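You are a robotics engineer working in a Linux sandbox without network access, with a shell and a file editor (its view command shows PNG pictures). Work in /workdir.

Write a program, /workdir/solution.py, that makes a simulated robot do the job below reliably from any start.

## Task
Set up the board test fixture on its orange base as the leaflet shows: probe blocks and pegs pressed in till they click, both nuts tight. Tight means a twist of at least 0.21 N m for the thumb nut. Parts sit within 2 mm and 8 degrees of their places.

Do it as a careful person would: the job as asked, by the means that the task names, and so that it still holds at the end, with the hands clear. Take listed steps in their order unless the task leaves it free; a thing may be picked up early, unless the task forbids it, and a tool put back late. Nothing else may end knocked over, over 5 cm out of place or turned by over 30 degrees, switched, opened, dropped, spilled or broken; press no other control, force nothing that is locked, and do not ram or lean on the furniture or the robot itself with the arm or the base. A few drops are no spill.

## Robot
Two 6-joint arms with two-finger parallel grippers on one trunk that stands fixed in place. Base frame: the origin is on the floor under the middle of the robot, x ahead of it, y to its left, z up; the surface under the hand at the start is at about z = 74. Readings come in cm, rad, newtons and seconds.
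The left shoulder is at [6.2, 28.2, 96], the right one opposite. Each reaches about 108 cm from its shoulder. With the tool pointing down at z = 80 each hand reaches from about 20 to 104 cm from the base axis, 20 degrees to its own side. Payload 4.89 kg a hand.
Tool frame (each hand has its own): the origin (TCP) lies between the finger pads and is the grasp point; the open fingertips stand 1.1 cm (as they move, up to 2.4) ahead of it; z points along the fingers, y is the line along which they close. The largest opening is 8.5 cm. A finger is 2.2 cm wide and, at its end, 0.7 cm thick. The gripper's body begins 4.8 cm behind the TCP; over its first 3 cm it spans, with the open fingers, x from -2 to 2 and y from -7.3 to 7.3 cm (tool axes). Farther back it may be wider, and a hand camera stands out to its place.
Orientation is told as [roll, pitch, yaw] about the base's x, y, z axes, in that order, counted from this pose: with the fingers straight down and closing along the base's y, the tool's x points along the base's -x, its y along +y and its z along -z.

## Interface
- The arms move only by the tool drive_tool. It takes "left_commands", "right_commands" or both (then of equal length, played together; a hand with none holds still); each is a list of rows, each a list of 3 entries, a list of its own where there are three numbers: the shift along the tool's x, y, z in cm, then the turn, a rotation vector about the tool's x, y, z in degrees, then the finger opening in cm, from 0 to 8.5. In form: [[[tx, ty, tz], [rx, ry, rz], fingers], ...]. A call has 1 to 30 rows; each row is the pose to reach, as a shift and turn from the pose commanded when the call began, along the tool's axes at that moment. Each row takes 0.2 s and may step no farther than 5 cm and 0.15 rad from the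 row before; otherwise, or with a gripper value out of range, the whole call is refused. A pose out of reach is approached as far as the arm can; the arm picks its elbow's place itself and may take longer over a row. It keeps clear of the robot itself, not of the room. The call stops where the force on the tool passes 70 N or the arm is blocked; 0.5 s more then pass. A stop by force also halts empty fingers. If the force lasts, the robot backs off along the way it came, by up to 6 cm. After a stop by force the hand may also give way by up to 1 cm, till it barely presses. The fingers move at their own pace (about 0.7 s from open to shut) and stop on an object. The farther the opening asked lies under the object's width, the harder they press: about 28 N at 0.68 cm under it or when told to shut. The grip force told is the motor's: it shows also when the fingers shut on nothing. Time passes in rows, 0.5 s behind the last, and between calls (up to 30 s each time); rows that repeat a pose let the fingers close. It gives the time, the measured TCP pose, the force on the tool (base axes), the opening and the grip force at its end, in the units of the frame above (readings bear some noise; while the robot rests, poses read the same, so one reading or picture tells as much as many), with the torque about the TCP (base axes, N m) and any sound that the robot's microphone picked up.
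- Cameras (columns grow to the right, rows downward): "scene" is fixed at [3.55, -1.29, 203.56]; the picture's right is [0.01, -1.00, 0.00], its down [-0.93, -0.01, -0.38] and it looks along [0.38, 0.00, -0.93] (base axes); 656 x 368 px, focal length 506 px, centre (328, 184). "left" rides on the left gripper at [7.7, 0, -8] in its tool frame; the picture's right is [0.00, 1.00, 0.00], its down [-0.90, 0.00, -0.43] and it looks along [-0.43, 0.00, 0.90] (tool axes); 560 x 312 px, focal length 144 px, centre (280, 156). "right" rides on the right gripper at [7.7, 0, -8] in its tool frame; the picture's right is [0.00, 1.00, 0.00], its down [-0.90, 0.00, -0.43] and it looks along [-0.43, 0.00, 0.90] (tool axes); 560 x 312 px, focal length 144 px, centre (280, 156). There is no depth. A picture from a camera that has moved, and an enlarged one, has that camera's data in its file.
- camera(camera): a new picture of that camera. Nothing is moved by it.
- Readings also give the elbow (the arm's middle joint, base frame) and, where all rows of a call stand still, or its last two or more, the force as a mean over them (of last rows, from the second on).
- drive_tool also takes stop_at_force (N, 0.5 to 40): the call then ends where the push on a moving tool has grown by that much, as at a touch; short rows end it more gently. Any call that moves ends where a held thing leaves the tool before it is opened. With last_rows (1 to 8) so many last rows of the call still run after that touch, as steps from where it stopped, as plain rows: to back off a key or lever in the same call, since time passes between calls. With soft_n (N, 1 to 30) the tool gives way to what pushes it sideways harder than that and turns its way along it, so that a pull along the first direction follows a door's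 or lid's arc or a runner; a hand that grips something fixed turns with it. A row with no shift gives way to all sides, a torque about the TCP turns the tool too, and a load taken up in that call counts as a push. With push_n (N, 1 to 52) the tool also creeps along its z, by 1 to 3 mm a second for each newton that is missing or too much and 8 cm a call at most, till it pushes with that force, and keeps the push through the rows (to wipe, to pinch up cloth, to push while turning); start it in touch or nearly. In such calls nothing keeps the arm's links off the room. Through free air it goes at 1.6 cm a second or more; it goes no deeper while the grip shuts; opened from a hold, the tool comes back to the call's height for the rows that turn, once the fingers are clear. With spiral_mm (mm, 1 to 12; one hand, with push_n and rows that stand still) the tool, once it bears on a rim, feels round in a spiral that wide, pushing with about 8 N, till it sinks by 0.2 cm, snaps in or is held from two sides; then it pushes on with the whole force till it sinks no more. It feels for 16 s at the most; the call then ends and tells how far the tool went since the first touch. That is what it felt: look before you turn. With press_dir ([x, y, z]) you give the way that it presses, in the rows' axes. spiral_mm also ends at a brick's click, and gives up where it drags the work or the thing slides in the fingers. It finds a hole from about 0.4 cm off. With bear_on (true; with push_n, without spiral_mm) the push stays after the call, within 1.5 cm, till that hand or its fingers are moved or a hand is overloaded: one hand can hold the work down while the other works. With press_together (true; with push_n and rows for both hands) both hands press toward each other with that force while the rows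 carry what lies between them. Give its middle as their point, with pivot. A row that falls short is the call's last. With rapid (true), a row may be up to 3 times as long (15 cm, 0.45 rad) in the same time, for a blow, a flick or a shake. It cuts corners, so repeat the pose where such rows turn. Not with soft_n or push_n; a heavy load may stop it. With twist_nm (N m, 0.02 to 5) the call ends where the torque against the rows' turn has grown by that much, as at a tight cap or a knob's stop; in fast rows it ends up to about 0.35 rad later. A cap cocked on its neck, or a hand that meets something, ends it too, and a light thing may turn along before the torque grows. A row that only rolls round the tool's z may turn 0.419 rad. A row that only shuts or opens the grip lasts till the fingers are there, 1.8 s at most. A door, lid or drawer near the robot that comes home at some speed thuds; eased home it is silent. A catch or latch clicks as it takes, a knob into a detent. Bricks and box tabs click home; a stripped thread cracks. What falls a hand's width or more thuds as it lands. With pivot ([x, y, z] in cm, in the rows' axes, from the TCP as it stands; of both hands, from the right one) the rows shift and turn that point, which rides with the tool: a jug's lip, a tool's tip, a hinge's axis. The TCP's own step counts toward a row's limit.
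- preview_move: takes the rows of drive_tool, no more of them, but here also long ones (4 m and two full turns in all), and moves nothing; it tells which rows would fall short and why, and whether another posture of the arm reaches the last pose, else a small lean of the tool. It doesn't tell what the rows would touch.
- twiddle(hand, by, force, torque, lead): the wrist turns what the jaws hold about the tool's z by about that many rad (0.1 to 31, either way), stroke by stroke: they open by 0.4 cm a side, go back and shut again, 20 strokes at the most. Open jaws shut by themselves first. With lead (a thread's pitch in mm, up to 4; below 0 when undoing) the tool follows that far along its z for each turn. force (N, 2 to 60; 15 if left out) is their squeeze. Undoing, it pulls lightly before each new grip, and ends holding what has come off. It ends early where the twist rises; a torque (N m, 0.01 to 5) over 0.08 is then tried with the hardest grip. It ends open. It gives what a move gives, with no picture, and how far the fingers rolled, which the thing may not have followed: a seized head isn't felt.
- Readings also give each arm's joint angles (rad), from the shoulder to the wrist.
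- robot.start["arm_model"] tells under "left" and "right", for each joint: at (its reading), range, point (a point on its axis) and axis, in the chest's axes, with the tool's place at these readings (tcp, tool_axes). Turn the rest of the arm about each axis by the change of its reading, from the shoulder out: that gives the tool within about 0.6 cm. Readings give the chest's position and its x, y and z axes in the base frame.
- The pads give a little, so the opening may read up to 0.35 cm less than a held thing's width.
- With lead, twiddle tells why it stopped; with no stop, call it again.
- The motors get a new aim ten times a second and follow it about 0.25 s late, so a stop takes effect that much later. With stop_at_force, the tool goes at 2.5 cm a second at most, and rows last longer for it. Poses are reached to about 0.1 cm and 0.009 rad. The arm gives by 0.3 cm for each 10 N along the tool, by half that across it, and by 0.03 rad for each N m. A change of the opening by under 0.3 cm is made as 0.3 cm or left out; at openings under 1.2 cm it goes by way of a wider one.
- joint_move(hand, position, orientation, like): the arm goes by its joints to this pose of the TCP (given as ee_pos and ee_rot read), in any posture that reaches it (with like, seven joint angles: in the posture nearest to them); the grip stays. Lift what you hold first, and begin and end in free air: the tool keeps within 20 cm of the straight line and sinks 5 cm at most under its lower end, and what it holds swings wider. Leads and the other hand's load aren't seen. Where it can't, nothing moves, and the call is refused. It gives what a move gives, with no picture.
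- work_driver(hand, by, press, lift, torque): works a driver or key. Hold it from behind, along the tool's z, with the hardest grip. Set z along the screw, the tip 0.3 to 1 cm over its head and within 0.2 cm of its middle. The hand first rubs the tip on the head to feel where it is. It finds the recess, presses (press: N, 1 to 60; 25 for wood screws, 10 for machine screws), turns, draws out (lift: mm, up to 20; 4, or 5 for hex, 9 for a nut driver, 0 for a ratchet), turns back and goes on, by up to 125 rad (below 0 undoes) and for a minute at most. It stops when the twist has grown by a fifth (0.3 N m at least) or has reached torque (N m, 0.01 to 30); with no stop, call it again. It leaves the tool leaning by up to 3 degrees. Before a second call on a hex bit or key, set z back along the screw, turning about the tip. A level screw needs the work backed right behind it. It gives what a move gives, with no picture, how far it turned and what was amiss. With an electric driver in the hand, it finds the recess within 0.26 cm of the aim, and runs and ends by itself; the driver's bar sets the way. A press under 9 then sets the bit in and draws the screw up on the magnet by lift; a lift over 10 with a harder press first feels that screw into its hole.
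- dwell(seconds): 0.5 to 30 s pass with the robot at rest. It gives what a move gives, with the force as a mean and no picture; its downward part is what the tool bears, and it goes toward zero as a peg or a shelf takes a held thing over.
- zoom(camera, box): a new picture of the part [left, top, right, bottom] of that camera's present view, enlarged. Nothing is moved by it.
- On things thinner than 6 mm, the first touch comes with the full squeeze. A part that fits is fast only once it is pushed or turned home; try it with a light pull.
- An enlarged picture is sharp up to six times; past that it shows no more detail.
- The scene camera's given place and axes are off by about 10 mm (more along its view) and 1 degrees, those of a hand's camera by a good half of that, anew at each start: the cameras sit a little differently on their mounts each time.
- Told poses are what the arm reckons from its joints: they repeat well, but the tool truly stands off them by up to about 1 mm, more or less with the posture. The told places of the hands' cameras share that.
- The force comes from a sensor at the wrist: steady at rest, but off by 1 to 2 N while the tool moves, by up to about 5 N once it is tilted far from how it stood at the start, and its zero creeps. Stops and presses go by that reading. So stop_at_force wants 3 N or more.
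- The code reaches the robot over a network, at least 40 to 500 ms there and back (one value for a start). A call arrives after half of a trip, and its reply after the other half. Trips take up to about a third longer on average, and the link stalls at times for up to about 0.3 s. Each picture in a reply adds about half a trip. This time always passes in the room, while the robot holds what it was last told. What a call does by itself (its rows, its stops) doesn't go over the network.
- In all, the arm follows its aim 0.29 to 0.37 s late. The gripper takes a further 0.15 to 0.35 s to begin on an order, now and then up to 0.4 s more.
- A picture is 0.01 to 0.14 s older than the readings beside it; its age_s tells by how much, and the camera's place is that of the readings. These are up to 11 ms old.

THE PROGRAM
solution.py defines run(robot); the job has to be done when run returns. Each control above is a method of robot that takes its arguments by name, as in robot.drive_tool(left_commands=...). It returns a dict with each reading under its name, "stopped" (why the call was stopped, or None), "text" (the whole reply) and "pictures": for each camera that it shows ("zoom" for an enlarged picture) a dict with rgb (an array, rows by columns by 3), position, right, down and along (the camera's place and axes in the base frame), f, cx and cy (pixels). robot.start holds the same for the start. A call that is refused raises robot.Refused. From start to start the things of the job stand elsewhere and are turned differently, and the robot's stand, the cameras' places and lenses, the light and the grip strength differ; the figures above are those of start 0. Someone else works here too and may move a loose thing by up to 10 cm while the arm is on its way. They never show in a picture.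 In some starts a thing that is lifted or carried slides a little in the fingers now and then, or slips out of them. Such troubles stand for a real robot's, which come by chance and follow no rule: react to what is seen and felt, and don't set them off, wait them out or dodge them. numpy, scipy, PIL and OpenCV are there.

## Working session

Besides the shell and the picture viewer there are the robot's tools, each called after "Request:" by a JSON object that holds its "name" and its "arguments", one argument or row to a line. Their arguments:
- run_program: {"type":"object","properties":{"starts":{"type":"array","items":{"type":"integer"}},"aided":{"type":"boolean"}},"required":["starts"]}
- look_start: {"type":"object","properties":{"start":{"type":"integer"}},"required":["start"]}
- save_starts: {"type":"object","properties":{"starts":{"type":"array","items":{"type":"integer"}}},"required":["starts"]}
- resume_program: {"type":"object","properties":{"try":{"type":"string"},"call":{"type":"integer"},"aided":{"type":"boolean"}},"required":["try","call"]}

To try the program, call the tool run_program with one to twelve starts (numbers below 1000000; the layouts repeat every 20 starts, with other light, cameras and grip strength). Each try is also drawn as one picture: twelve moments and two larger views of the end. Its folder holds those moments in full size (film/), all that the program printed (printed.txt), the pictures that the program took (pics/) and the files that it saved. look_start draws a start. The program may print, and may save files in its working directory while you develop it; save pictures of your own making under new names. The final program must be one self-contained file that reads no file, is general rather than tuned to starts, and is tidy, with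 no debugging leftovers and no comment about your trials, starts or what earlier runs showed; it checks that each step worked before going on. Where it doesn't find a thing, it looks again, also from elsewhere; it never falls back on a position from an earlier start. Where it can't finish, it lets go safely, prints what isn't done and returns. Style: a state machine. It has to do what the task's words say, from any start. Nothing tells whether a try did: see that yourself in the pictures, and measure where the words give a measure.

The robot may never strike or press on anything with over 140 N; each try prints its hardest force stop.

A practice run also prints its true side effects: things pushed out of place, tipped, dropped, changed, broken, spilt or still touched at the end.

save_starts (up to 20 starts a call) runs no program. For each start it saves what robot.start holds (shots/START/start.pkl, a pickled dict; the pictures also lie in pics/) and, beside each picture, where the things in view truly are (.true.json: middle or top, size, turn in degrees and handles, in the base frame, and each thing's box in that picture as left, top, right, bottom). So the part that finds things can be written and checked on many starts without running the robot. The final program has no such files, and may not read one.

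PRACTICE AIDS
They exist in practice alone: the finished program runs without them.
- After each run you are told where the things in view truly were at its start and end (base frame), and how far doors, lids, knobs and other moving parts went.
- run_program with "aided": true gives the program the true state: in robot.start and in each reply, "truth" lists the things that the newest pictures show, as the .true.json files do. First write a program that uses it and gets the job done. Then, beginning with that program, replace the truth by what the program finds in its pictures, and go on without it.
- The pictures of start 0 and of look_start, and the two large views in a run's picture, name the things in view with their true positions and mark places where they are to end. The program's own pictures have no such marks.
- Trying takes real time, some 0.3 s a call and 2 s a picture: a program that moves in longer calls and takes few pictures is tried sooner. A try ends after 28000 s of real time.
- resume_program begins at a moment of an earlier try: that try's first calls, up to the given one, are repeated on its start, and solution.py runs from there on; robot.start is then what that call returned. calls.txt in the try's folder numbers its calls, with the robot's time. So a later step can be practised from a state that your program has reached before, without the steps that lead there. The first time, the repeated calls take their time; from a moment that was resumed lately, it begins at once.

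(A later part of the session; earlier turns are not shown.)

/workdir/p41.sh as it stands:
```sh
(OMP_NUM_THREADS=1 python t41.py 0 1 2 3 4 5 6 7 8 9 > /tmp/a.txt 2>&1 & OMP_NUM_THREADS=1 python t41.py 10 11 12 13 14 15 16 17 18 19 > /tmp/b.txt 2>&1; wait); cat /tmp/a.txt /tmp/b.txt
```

```bash
cd /workdir && cat src/50_job.py
```

```text
# ---------------------------------------------------------------- the job

class Step:
    """One part to fit: its place on the base, the level that the fingers must stay over, and how it goes in."""

    def __init__(self, kind, place, floor, entry, push, slack=0.0):
        self.kind, self.place, self.floor = kind, pose(place), floor
        self.entry, self.push, self.slack = entry, push, slack
        self.clicks = kind is PEG_KIND or kind.shape is BLOCK
        self.placed = False  # whether a part may already be in the place
        self.clicked, self.tight, self.failures, self.relays, self.presses = False, False, 0, 0, 0


def leaflet_steps():
    bridge_top = SLEEVE_LENGTH + BRIDGE_THICK
    return ([Step(BLOCK_KINDS[colour], (x, y, 0), 0, 0.9, 18) for colour, (x, y) in SLOTS.items()]
            + [Step(POST_KIND, (x, y, 0), 0, 1.15, 8, 0.4) for x, y in POST_HOLES]
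            + [Step(BOARD_KIND, (0, 0, POST_HEIGHT + BOARD_THICK), 0, 0.9, 5)]
            + [Step(SLEEVE_KIND, (x, y, SLEEVE_LENGTH), 0, STUD_TOP, 6) for x, y in STUDS]
            + [Step(BRIDGE_KIND, (0, 0, bridge_top), 0, STUD_TOP - SLEEVE_LENGTH, 8)]
            + [Step(NUT_KIND, (x, y, bridge_top + NUT_THICK + THREAD), bridge_top, 1.2, 5, 0.3) for x, y in STUDS]
            + [Step(PEG_KIND, (x, y, bridge_top + 1.4), bridge_top, 3.6, 5, 2.0) for x, y in PEG_HOLES])


THREAD = 0.6  # how far a nut runs down its thread
RUN_DOWN = [(12.0, 0.24)] * 4 + [(5.0, 0.24)] + [(3.0, 0.215)] * 2  # turns, each with the twist (N m) that ends it
FIRM_TWIST = 0.3
STUCK = 9.0  # a pull (N) that is more than any part weighs
# The hand's yaw, roll and pitch for each view of the base that calibrates its camera.
CIRCLE = ((0, 0, 0.3), (1.3, 0.2, 0), (0.6, 0, -0.25), (-0.6, 0.3, 0), (-1.3, -0.25, 0), (0, 0, 0))
# The cameras' places from the base, and the hands' height, for one survey after another.
GRIDS = (((-23, -10, 4), (31, 11, -11, -31), 99), ((-26, -15, -4, 7), (24, 2, -18, -38), 98),
         ((-29, -19, -8, 2), (36, 16, -5, -25), 98))
# The room that a grip must have, and whether low clutter is ignored, as a step grows harder.
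DARING = ((ENOUGH, False), (0.05, False), (0.05, True), (-0.15, True))
MOST_FAILURES, MOST_MISHAPS, MOST_STATES = 7, 25, 400
State = enum.Enum("State", "CALIBRATE SURVEY CHOOSE EXAMINE LOCATE PICK CARRY SEAT TIGHTEN PRESS CHECK RECOVER "
                           "SET_DOWN FINISH DONE")


class Job:
    """The state machine. Each state is the method of its name and gives the next state."""

    def __init__(self, robot):
        self.robot, self.arms = robot, [Arm(robot, "left"), Arm(robot, "right")]
        self.arm, self.bench, self.steps = self.arms[0], None, leaflet_steps()
        self.grip, self.seat_aim, self.placing, self.left_at = None, None, None, None
        self.surveys, self.mishaps, self.bad_grips = 0, 0, []

    def run(self, state=State.CALIBRATE):
        for count in range(MOST_STATES + 4):
            failed = state is not State.RECOVER and any(step.failures > MOST_FAILURES for step in self.steps)
            if (failed or self.mishaps > MOST_MISHAPS or count >= MOST_STATES) and state is not State.SET_DOWN:
                state = State.FINISH
            try:
                state = getattr(self, state.name.lower())()
            except Exception as trouble:  # whatever it is, the robot has to back off and let go safely
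                self.tell(f"{state.name.lower()}: {trouble}")
                state = self.after_trouble(state)
            if state is State.DONE:
                break
        for step in self.steps:
            print(f"Not done: the {step.kind.name} at {step.place[:2, 3].round(1)} on the base.")

    def after_trouble(self, state):
        self.mishaps += 1
        if state in (State.LOCATE, State.PICK):
            self.bad_grips.append(self.grip.tool)
        return State.DONE if state is State.FINISH else State.RECOVER

    def after_failure(self, state):
        self.step.failures += 1
        return state

    def tell(self, text):
        print(text)

    @property
    def step(self):
        return self.steps[0]

    # moving about

    def planner(self, but=None, bold=False, finished=False):
        """A planner for the bench as it is, or with the fixture finished; a bold one doesn't mind low clutter."""
        obstacles = self.bench.obstacles(but, bold) + [SUPERSTRUCTURE.moved(self.bench.base)] * finished
        return Planner(obstacles, -0.15 if bold else 0.05)

    def hand_and_load(self, opening=None):
        arm = self.arm
        balls = [hand_balls(round(arm.width, 1)), hand_balls(round(arm.width if opening is None else opening, 1))]
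        return np.vstack(balls + ([arm.load.balls()] if arm.load else []))

    def travel(self, goal, opening=None, beside=()):
        """Takes the working hand up, across and down to a pose; beside are further things in the way."""
        planner = self.planner()
        planner.obstacles += [solid for thing in beside for solid in thing.solids]
        way = planner.route(self.arm, self.arm.aim, goal, self.hand_and_load(opening))
        if way is None:
            raise Trouble("there is no clear way")
        self.arm.go(*way, opening=opening)

    def rise(self, arm, z):
        goal = shifted(arm.aim, max(0.0, z - arm.aim[2, 3]) * UP)
        while goal[2, 3] > arm.aim[2, 3] + 0.5 and arm.posture(goal) is None:
            goal = shifted(goal, -UP)
        if goal[2, 3] > arm.aim[2, 3] + 0.5:
            arm.go(goal)

    def take_arm(self, arm):
        """Makes an arm the working one, with the other out of the way."""
        for other in self.arms:
            if other is not arm and gap(other.T, other.parking) > 2:
                self.arm = other
                self.travel(other.parking)
        self.arm = arm

    def glance(self, span, yaw, aside, distance=21.0, but=None, unlike=()):
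        """A picture of some points from above and a little to one side, from elsewhere than the unlike views."""
        arm, middle = self.arm, span.mean(0)
        planner, balls = self.planner(), self.hand_and_load()
        screens = [solid for solid in self.bench.solids(but) if but is not None and solid.reach > 3]
        for leans in ([(0, 0)], [(0.4, 0), (-0.4, 0), (0, 0.4), (0, -0.4)]):
            options = []
            for lean, turned, side, further in itertools.product(leans, (0, 0.8, -0.8, 1.6, -1.6), (aside, -aside, 0),
                                                                 (0, 4, 9)):
                R = hand_turn(yaw + turned, lean)
                T = shifted(arm.viewpoint(middle, R, distance + further), side * R[:, 1])
                if planner.ease(arm, T) > 0 and clearance(carry_balls(T, balls), planner.obstacles + [TABLE]) > 1.5:
                    eye = arm.camera_at(T)[:3, 3]
                    hidden = np.any([solid.hides(span, eye) for solid in screens], 0).mean()
                    cost = abs(turned) + 0.7 * (side == 0) + 0.1 * further + 3 * hidden + 0.01 * gap(T, arm.T)
                    options.append((cost + 3 * sum(norm((eye - view.eye)[:2]) < 6 for view in unlike), T))
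            for _, T in sorted(options, key=lambda one: one[0])[:6]:
                way = planner.route(arm, arm.aim, T, balls)
                if way:
                    arm.go(*way)
                    return arm.look(span)
        raise Trouble("there is no place to look from")

    # finding the fixture and the parts

    def calibrate(self):
        """Finds the base, and learns from it how each hand's camera sits."""
        base = None
        for x, y in ((54, 22), (44, 30), (62, 16), (54, 22)):
            go_together({arm: pose((x, -y * arm.inward, 103), hand_turn(0)) for arm in self.arms})
            for arm in self.arms:
                for spot in colour_spots(arm.look(), "orange", TABLE_Z + BASE_HEIGHT, 90, 450):
                    base = base if base is not None else find_base(arm.look(around(spot, 11)), TABLE_Z)
            for arm, other in (self.arms, self.arms[::-1]):
                if base is not None and not arm.lens.base_views:
                    base = self.circle_base(arm, other, base)
            if base is not None:
                self.bench = Bench(base)
                return State.SURVEY
        self.tell("The fixture's base was not found.")
        return State.FINISH

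    def circle_base(self, arm, other, base):
        """Calibrates one arm's camera by views from all round the base; gives the base's pose, or None."""
        views, arm.lens.offset = [], np.eye(4)
        for yaw, roll, pitch in CIRCLE:
            R = hand_turn(yaw * arm.inward, (roll * arm.inward, pitch))
            go_together({arm: arm.within_reach(arm.viewpoint(base[:3, 3], R, 25)), other: other.parking})
            views.append(arm.look(Thing(BASE_KIND, base).top(0.5)))
        base = calibrate(views, base)
        arm.lens.base_views = views if base is not None else []
        return base

    def survey(self):
        """Looks over the bench with both cameras, from other places each time, and takes stock."""
        xs, ys, z = GRIDS[self.surveys % len(GRIDS)]
        x0, y0 = self.bench.base[:2, 3]
        if self.surveys:
            self.travel(self.arm.parking)
        for arm in self.arms:
            self.rise(arm, z)
        views = []
        for k, x in [(1, x) for x in xs] + [(0, x) for x in xs[::-1]]:
            go_together({arm: arm.within_reach(pose((x0 + x + 7.7, y0 + y, z), hand_turn(0)))
                         for arm, y in zip(self.arms, ys[k::2])})
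            views += [arm.look(carry(arm.camera_at(arm.T), [(-0.95, -0.8, 1), (0.95, 0.25, 1)])) for arm in self.arms]
        if not self.surveys:
            for lens in (arm.lens for arm in self.arms):
                own = [view for view in views if view.lens is lens]
                calibrate(lens.base_views + own, self.bench.base)
                balance(own, self.bench.base)
        self.surveys += 1
        held, counts = self.arm.load, collections.Counter(step.kind for step in self.steps)
        self.bench.take_stock(views, counts - collections.Counter([held.kind] if held else []))
        return State.CARRY if held else State.CHOOSE

    # choosing a part and a grip

    def final_seat(self):
        step, bench = self.step, self.bench
        T = bench.base @ step.place
        if step.kind is PEG_KIND:
            bridge = next(part for part in bench.fitted if part.kind is BRIDGE_KIND)
            T = bench.base @ bridge.T @ shifted(step.place, -bridge.T[2, 3] * UP)
        return Seat(T, bench.base[2, 3] + step.floor, step.entry, step.slack, True)

    def tray_seats(self, thing):
        """The tray's empty places in which a part that lies can be stood up."""
        others = [other.middle for other in self.bench.loose if other.kind is not TRAY_KIND]
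        return [Seat(T, T[2, 3], self.step.entry, 0.6) for T in self.bench.sockets(thing.kind)
                if lies(thing.kind, thing.T) and all(norm((other - T[:3, 3])[:2]) > 2 for other in others)]

    def open_seats(self, thing):
        """Places on the bare bench where a part can be laid so that it is well gripped and fitted next."""
        kind, now, later = thing.kind, self.planner(thing), self.planner(thing, finished=True)

        def handy(goal):
            laid = Thing(kind, goal)
            picks = [grip for grip in later.picks((grip for grip in grips(laid) if grip.tilt < rad(50)), self.arms)
                     if grip.room > 0.4 and grip.cost < 1.8]
            return picks and (kind is not self.step.kind
                              or now.transfers(picks[:4], [self.final_seat()] + self.tray_seats(laid)))

        spots = [np.r_[spot, TABLE_Z] for spot in self.bench.free_spots]
        spots = [spot for spot in spots if clearance(np.r_[spot, 4.0][None], later.obstacles) > 0]
        spots.sort(key=lambda spot: norm(spot - thing.middle) + norm(spot - self.bench.base[:3, 3]))
        seats = []
        for rest in [rest @ twin for rest, _ in kind.rests for twin in kind.twins if (rest @ twin)[2, 2] > -0.5]:
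            goals = (flat(*spot, yaw) @ centred(kind, rest) for spot in spots[:90:5] for yaw in angles(360, 45))
            seats += [Seat(goal, TABLE_Z, 0.0, 0.3) for goal in itertools.islice(filter(handy, goals), 10)]
        return seats

    def plan(self, things, arms):
        """The best grip on one of the things, with its seat: the final one, one on the way, or none after all."""
        due, failures = things[0].kind is self.step.kind, self.step.failures
        sorts = [functools.cache(seats)
                 for seats in (lambda _: [self.final_seat()] * due, self.tray_seats, self.open_seats)]
        for least_room, bold in DARING[:2 + (failures > 0) + (failures > 1) if due else 1]:
            planners = [self.planner(thing, bold) for thing in things]
            picks = [self.promising(planner.picks(grips(thing), arms), least_room)
                     for planner, thing in zip(planners, things)]
            for seats in sorts:
                plans = [planner.first_with_route(planner.transfers(some, seats(some[0].thing)))
                         for planner, some in zip(planners, picks) if some]
                if any(plans):
                    _, self.grip, self.seat_aim = min(filter(None, plans), key=lambda one: one[0])
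                    return True
            picks = [grip for planner, thing in zip(planners, things) if bold and thing.kind.is_small
                     for grip in self.promising(planner.picks(rough_grips(thing), arms), least_room)]
            if picks:
                self.grip, self.seat_aim = min(picks, key=lambda grip: grip.cost), None
                return True
        return False

    def promising(self, picks, least_room):
        """The grips with so much room; they cost more on a doubtful thing, and where they have failed before."""
        kept = []
        for grip in picks:
            failed = sum(gap(T, grip.tool) < 1.5 and norm((T - grip.tool)[:3, :3]) < 0.6 for T in self.bad_grips)
            grip.cost += 4 * max(0.0, SURE - grip.thing.score) + 2 * failed
            if grip.room >= least_room and (least_room < 0 or failed < 2):
                kept.append(grip)
        return kept

    def hemmed_in(self, thing):
        """Whether the finished fixture would leave too little room to take a part where it lies."""
        bench = self.bench
        staying = [solid for other in bench.loose if other.kind in (TRAY_KIND, PLATE_KIND) for solid in other.solids]
        staying += moved(BASE.solids + [SUPERSTRUCTURE], bench.base) + bench.tall + bench.low
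        return not Planner(staying, ENOUGH + 0.1).picks(grips(thing), self.arms)

    def rank(self, thing):
        """Parts that lie on the fixture are taken first, and doubtful ones last."""
        on_base = (np.abs(carry(inverse(self.bench.base), thing.middle)[:2]) < BASE.solids[0].half[:2]).all()
        return 2 if thing.score < SURE else 0 if on_base else 1

    def choose(self):
        """Chooses the part to move next. A peg that the fixture would hem in is moved out of the way in time."""
        if not self.steps:
            return State.FINISH
        if self.step.placed:
            return State.CHECK
        things = self.bench.all_of(self.step.kind)
        if self.step.kind in (SLEEVE_KIND, BRIDGE_KIND) and self.step.failures < 3:
            for thing in self.bench.all_of(PEG_KIND):
                if self.hemmed_in(thing) and self.plan([thing], self.arms):
                    return State.LOCATE
        for rank, some in itertools.groupby(sorted(things, key=self.rank), self.rank):
            if self.plan(list(some), self.arms):
                return State.LOCATE
            if rank == 0 and self.step.failures < 3:
                break
        self.tell(f"No {self.step.kind.name} is {'within reach' if things else 'in sight'}; looking again.")
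        return self.after_failure(State.EXAMINE if things else State.SURVEY)

    def inspect(self, thing, yaw, views):
        """Adds views of a part from up to two sides, and tells whether it is there."""
        for _ in range(2):
            views.append(self.glance(thing.span(1.5), yaw, 7, but=thing, unlike=views))
            there = self.bench.refit(thing, views)
            if there and thing.score > SURE:
                break
        return there

    def after_missing(self, thing):
        self.tell(f"The {thing.kind.name} is not where it was seen; looking again.")
        self.bench.refuted.append((thing.kind, thing.middle))
        return self.after_failure(State.SURVEY)

    def examine(self):
        """Looks closely at a part that seems to have no grip; a small neighbour that is in the way is moved first."""
        thing = min(self.bench.all_of(self.step.kind), key=self.rank)
        self.take_arm(min(self.arms, key=lambda arm: norm(arm.root - thing.middle)))
        if not self.inspect(thing, 0.0, []):
            return self.after_missing(thing)
        near = [other for other in self.bench.loose if other is not thing and other.kind.is_small
                and clearance(thing.balls(), other.solids) < 2.5]
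        if any(self.plan([one], self.arms) for one in [thing] + near):
            return State.LOCATE
        return State.SURVEY if thing.score > SURE else self.after_missing(thing)

    def locate(self):
        """Looks at the part from close by, and ends with the open fingers lined up behind their grip."""
        thing, views = self.grip.thing, []
        self.take_arm(self.grip.arm)
        there = self.inspect(thing, hand_yaw(self.grip.tool), views)
        for _ in range(3):
            if not there:
                return self.after_missing(thing)
            if not self.plan([thing], [self.arm]):
                break
            self.travel(self.grip.tool @ raised(-HOVER), self.grip.opening)
            views.append(self.arm.look(thing.span(0.7)))
            before, planned = thing.T, self.grip.tool
            there = self.bench.refit(thing, views)
            self.grip.follow(thing.T @ inverse(before))
            if there and gap(planned, self.grip.tool) < 0.6 and norm((planned - self.grip.tool)[:3, :3]) < 0.2:
                return State.PICK
        return self.after_failure(State.CHOOSE)

    # moving a part

    def pick(self):
        """Shuts the fingers on the part, feels that they have it, and lifts it."""
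        arm, grip, name = self.arm, self.grip, self.grip.thing.kind.name
        arm.settle(grip.tool @ raised(-HOVER + 0.5))
        if arm.drive(arm.path([grip.tool], 0.1), stop_at_force=8):
            raise Trouble(f"the fingers met something on their way to the {name}")
        arm.settle(grip.tool)
        arm.grip(0)
        if self.seat_aim is None and arm.width > 0.3:
            grip.width = round(arm.width, 1)
        if abs(arm.width - grip.width) > 0.4:
            raise Trouble(f"the fingers missed the {name}")
        arm.load = grip.load()
        arm.load.T[[0, 2], 3] += (inverse(arm.T) @ grip.tool)[[0, 2], 3]
        self.draw_up()
        self.bench.lift(grip.thing)
        return State.CARRY if self.seat_aim else State.SET_DOWN

    def draw_up(self):
        """Lifts the held part slowly. Out of its place it is levelled on the way, and let go again if it is stuck."""
        arm, start, goals = self.arm, self.arm.aim, []
        part = start @ arm.load.T
        if self.step.placed and tilt_of(part) < rad(15):
            seat = self.final_seat()
            z = max(part[2, 3], seat.T[2, 3] + seat.entry)
            level = pose((*part[:2, 3], z), turn_onto(part[:3, 2], UP) @ part[:3, :3])
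            goals = arm.between(start, level @ inverse(arm.load.T), 0.2)
        for goal in goals + [shifted(([start] + goals)[-1], LIFT * UP)]:
            arm.go(goal, speed=0.08)
            if arm.force[2] < -STUCK:
                arm.drive(arm.path([start], 0.08), stop_at_force=30)
                self.let_go()
                raise Trouble(f"the {self.grip.thing.kind.name} is stuck")
        self.step.placed = False

    def carry(self):
        """Looks at the seat with the part in hand, and lines the part up over it."""
        arm, bench, seat = self.arm, self.bench, self.seat_aim
        self.take_arm(arm)
        if seat.final:
            yaw = hand_yaw(self.best_placing(seat)[2])
            large = arm.load.kind in (BOARD_KIND, BRIDGE_KIND)
            view = self.glance(Thing(BASE_KIND, bench.base).top(0.8), yaw, 11 if large else 5, 24)
            if not bench.follow_fixture([view], 1.0):
                self.tell("The fixture is not where it was seen; looking again.")
                return self.after_failure(State.SURVEY)
            seat = self.final_seat()
        self.placing = self.best_placing(seat)
        _, seat, tool, short = self.placing
        self.step.placed = seat.final
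        self.travel(shifted(tool, (max(seat.entry, short) + ABOVE) * UP))
        self.feel_load()
        return State.SEAT

    def best_placing(self, seat):
        arm = self.arm
        for bold in (False, True):
            for placing in self.planner(bold=bold).placings(arm, arm.aim, arm.load, self.grip.width, [seat]):
                return placing
        raise Trouble(f"the {arm.load.kind.name} can't be brought to its place")

    def feel_load(self):
        if self.arm.width < self.grip.width - 0.4:
            raise Trouble(f"the {self.arm.load.kind.name} is no longer in the fingers")

    def seat(self):
        """Lowers the part into its seat, feeling round for it where it bears on the rim."""
        arm, step = self.arm, self.step
        _, seat, tool, short = self.placing
        home, rim = tool[2, 3] + short, tool[2, 3] + max(seat.entry, short)
        to_click, clicks = seat.final and step.clicks and not short, arm.clicks
        arm.settle(shifted(tool, (rim + 0.6 - tool[2, 3]) * UP))
        for _ in range(4):
            arm.lower(home - 0.1, (rim, home), 7)
            self.feel_load()
            before = arm.T[2, 3]
            if not seat.entry or (before < home + 0.25 and not to_click) or arm.clicks > clicks:
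                break
            if short and before < rim - 0.5:
                arm.lower(home, (rim, home), 12)
                break
            arm.feel_round(step.push if seat.final else 8)
            self.feel_load()
            if arm.clicks > clicks or (before - arm.T[2, 3] < 0.1 and before < rim - 0.3):
                break
            if angle_between(arm.T[:3, 2], tool[:3, 2]) > 0.025:
                square = pose(carry(arm.T, arm.load.middle) - tool[:3, :3] @ arm.load.middle, tool[:3, :3])
                arm.drive(arm.path([square], 0.2), stop_at_force=7)
        else:
            raise Trouble(f"the {step.kind.name} doesn't go into its place")
        step.clicked, self.left_at = arm.clicks > clicks, arm.T @ arm.load.T
        if step.kind is NUT_KIND and seat.final:
            if self.grip.tilt:
                self.let_go()
            return State.TIGHTEN
        self.let_go()
        if not seat.final:
            self.bench.loose.append(Thing(self.grip.thing.kind, seat.T))
            step.relays += 1
            return State.CHOOSE if step.relays < 4 else self.after_failure(State.CHOOSE)
        return State.PRESS if step.clicks and not step.clicked else State.CHECK

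    def let_go(self):
        arm = self.arm
        arm.drive([arm.T])
        arm.grip(self.grip.width + 0.9)
        arm.load = None
        arm.go(arm.aim @ raised(-HOVER), speed=0.3)

    def tighten(self):
        """Runs the nut down its thread till the wrist feels it grow tight, and then tries for a firmer twist."""
        arm, step, square = self.arm, self.step, self.arm.T
        if arm.load is None:
            square = self.tool_over(self.left_at[:3, 3] + NUT_KIND.grip_z * UP, angles(360, 15), 4.0)
            self.travel(square @ raised(-HOVER), 4.0)
            arm.settle(square, 0.2)
        arm.load = None
        step.tight = any(self.turn_nut(square, by, twist, 15)
                         and (self.turn_nut(square, 1.5, FIRM_TWIST, 60) or self.turn_nut(square, 1.5, twist, 60))
                         for by, twist in RUN_DOWN)
        arm.go(shifted(arm.aim, HOVER * UP), speed=0.3)
        return State.CHECK

    def turn_nut(self, square, by, twist, squeeze):
        """Turns the nut on and sets the hand square over it again; tells whether the twist was reached."""
        arm, deepest = self.arm, self.final_seat().T[2, 3] - THREAD + NUT_KIND.grip_z
        arm.twiddle(by=by, lead=1.0, torque=twist, force=squeeze)
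        reached = "twist" in (arm.reply["stopped"] or "")
        arm.settle(pose((*square[:2, 3], max(deepest, arm.T[2, 3])), square[:3, :3]))
        return reached

    def tool_over(self, point, yaws, opening):
        """The best of the poses at a point with the fingers down."""
        arm, planner = self.arm, self.planner()
        return min((pose(point, hand_turn(yaw)) for yaw in yaws),
                   key=lambda T: planner.strain(arm, T, 5) - 4 * planner.room(T, opening)
                   + 0.1 * abs(arm.unwound(T)[0] - arm.unwound(arm.T)[0]))

    def press(self):
        """Presses the part home with the fingertips."""
        arm, step, seat = self.arm, self.step, self.final_seat()
        opening, top = (0.0, 0.0) if step.kind is PEG_KIND else (0.55, 1.8)
        yaws = yaw_of(seat.T) + (angles(360, 15) if step.kind is PEG_KIND else np.array([PI / 2, -PI / 2]))
        tool = self.tool_over(seat.T[:3, 3] + (top + fingertip(opening)) * UP, yaws, opening)
        proud = max(0.0, (self.left_at - seat.T)[2, 3])
        self.travel(shifted(tool, (proud + 1.8) * UP), opening, [Thing(step.kind, shifted(seat.T, proud * UP))])
        arm.settle(shifted(tool, (proud + 0.7) * UP))
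        clicks = arm.clicks
        arm.lower(tool[2, 3] - 0.75, (tool[2, 3],), 24)
        step.presses += 1
        step.clicked = arm.clicks > clicks or (step.presses > 1 and arm.T[2, 3] < tool[2, 3] + 0.1)
        arm.go(shifted(tool, HOVER * UP), speed=0.5)
        return State.CHECK

    def check(self):
        """Sees whether the part sits in its place, and what is to be done if it doesn't."""
        arm, step, bench = self.arm, self.step, self.bench
        place = shifted(self.final_seat().T, -THREAD * UP * (step.kind is NUT_KIND))
        thing, views, off = Thing(step.kind, place), [], None
        self.take_arm(arm)
        if arm.opening < 1.0:
            arm.grip(3.0)
        if gap(arm.T, place) < 9:
            views.append(arm.look(thing.span(1.0)))
            off = bench.misfit(thing, views)
        if off is None or off > 0.2:
            thing = Thing(step.kind, place)
            views.append(self.glance(thing.span(1.5), hand_yaw(arm.T), 7, but=thing, unlike=views))
            off = bench.misfit(thing, views)
        if off is None:
            self.tell(f"The {step.kind.name} isn't in its place; looking for it.")
            step.placed = False
            return self.after_failure(State.SURVEY)
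        if off < 0.3 and step.clicked == step.clicks and step.tight == (step.kind is NUT_KIND):
            bench.fitted.append(Thing(step.kind, inverse(bench.base) @ place))
            self.steps.pop(0)
            return State.CHOOSE
        self.tell(f"The {step.kind.name} isn't home yet.")
        self.left_at = thing.T
        if norm((thing.T - place)[:2, 3]) < 0.3 and (step.kind is NUT_KIND or step.clicks and step.presses < 3):
            return self.after_failure(State.PRESS if step.clicks else State.TIGHTEN)
        step.presses = 0
        bench.loose.append(thing)
        return self.after_failure(State.LOCATE if self.plan([thing], self.arms) else State.SURVEY)

    # when a step fails, and at the end

    def recover(self):
        """Backs off; a part still in the fingers is tried again or laid down, and a lost one is looked for."""
        arm = self.arm
        if self.bench is None:
            return State.CALIBRATE if self.mishaps < 3 else State.FINISH
        arm.note(self.robot.dwell(seconds=1.0))
        arm.aim = arm.T
        if arm.load and arm.width > self.grip.width - 0.4:
            self.draw_up()
            self.rise(arm, self.bench.base[2, 3] + STUD_TOP + 8)
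            return self.after_failure(State.CARRY if self.seat_aim and self.step.failures % 2 == 0 else State.SET_DOWN)
        arm.load = None
        arm.grip(max(arm.width, self.grip.opening if self.grip else 3.0))
        arm.drive(arm.path([arm.aim @ raised(-HOVER)], 0.3))
        arm.aim = arm.T
        return self.after_failure(State.CHECK if self.step.placed else State.SURVEY)

    def set_down(self):
        """Lays a part that can't be fitted as it is held on a bare spot of the bench."""
        arm, planner, balls = self.arm, self.planner(finished=True), self.hand_and_load()
        low = TABLE_Z + arm.aim[2, 3] - lowest(arm.aim, balls)
        goals = [pose((*spot, low + 1.5), arm.aim[:3, :3]) for spot in self.bench.free_spots]
        goals.sort(key=lambda T: gap(T, arm.T))
        routes = (planner.route(arm, arm.aim, T, balls) for T in goals
                  if planner.ease(arm, T) > 0.2 and clearance(carry_balls(T, balls), planner.obstacles) > 3)
        if not arm.drive(arm.path(next(filter(None, routes), [arm.aim]))):
            arm.lower(low - 0.1, (low,), 5)
        self.let_go()
        return State.SURVEY

    def finish(self):
        """Takes both hands, empty, clear of the bench."""
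        if self.arm.load:
            return State.SET_DOWN
        for arm in self.arms:
            self.rise(arm, 100)
        go_together({arm: arm.parking for arm in self.arms})
        return State.DONE


def run(robot):
    Job(robot).run()
```

```bash
cd /workdir && bash p41.sh
```

```text
0 19s pegL45 pegR45 pegL75:0.45>relay pegL45 pegL105>relay pegR45
1 16s pegL180/5.0:0.45>EARLY pegL45 pegL60 pegL60 pegL75:0.45>relay pegL45
2 16s pegL45 pegL45 pegR60 pegL105:0.59>relay pegL45
3 17s pegL45 pegL45 pegR90>relay pegR60 pegL105>relay pegL45
4 17s sleR45 pegR45 pegL45 pegL45 pegR90>relay pegR45
5 14s pegL45 pegL45 pegL60 pegL180/5.0>relay pegR30
6 15s pegL45 pegL45 pegL60 pegL90>relay pegL30
7 21s (board fail 1) pegR223/5.0:0.49>EARLY pegL45 pegL60 pegL105>relay pegL45 pegL201/0.6:0.48>relay pegR45
8 17s pegL45 pegR45 pegR90:0.37>relay pegR45 pegR105:0.38>relay pegR45
9 18s pegL45 pegL60 pegL60>relay pegL60 pegL90>relay pegL45
10 16s pegL45 pegL60 pegL60 pegL201/5.0:0.50>relay pegL45
11 24s pegL45 pegL90>relay pegR45 pegL90>relay pegL45 pegL75:0.40>relay pegL45
12 19s (bridge fail 1) nutL0:0.24 nutR0:0.24 pegL45 pegL60 pegL90>relay pegL60 pegL135:0.57>relay pegL45:0.54
13 19s sleR45:0.36 pegL45 pegL60 pegL60>relay pegR45 pegL75>relay pegR45
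14 21s pegL45 pegR45 pegR90>relay pegR60 pegL75>relay pegR45
15 13s pegR45 pegL45 pegL60 pegL90:0.43>relay pegL45
16 17s pegL45 pegR60:0.42 pegR60>relay pegR45 pegL180/0.6>relay pegL45
17 15s pegL45 pegL45 pegL60 pegL75>relay pegL45
18 24s pegL60:0.40 pegL75>relay pegL45 pegR75>relay pegR45:0.48 pegL105:0.52>relay pegL45
19 14s sleR45 pegL45 pegL60 pegR60:0.35 pegL180/5.0>relay pegL45
```

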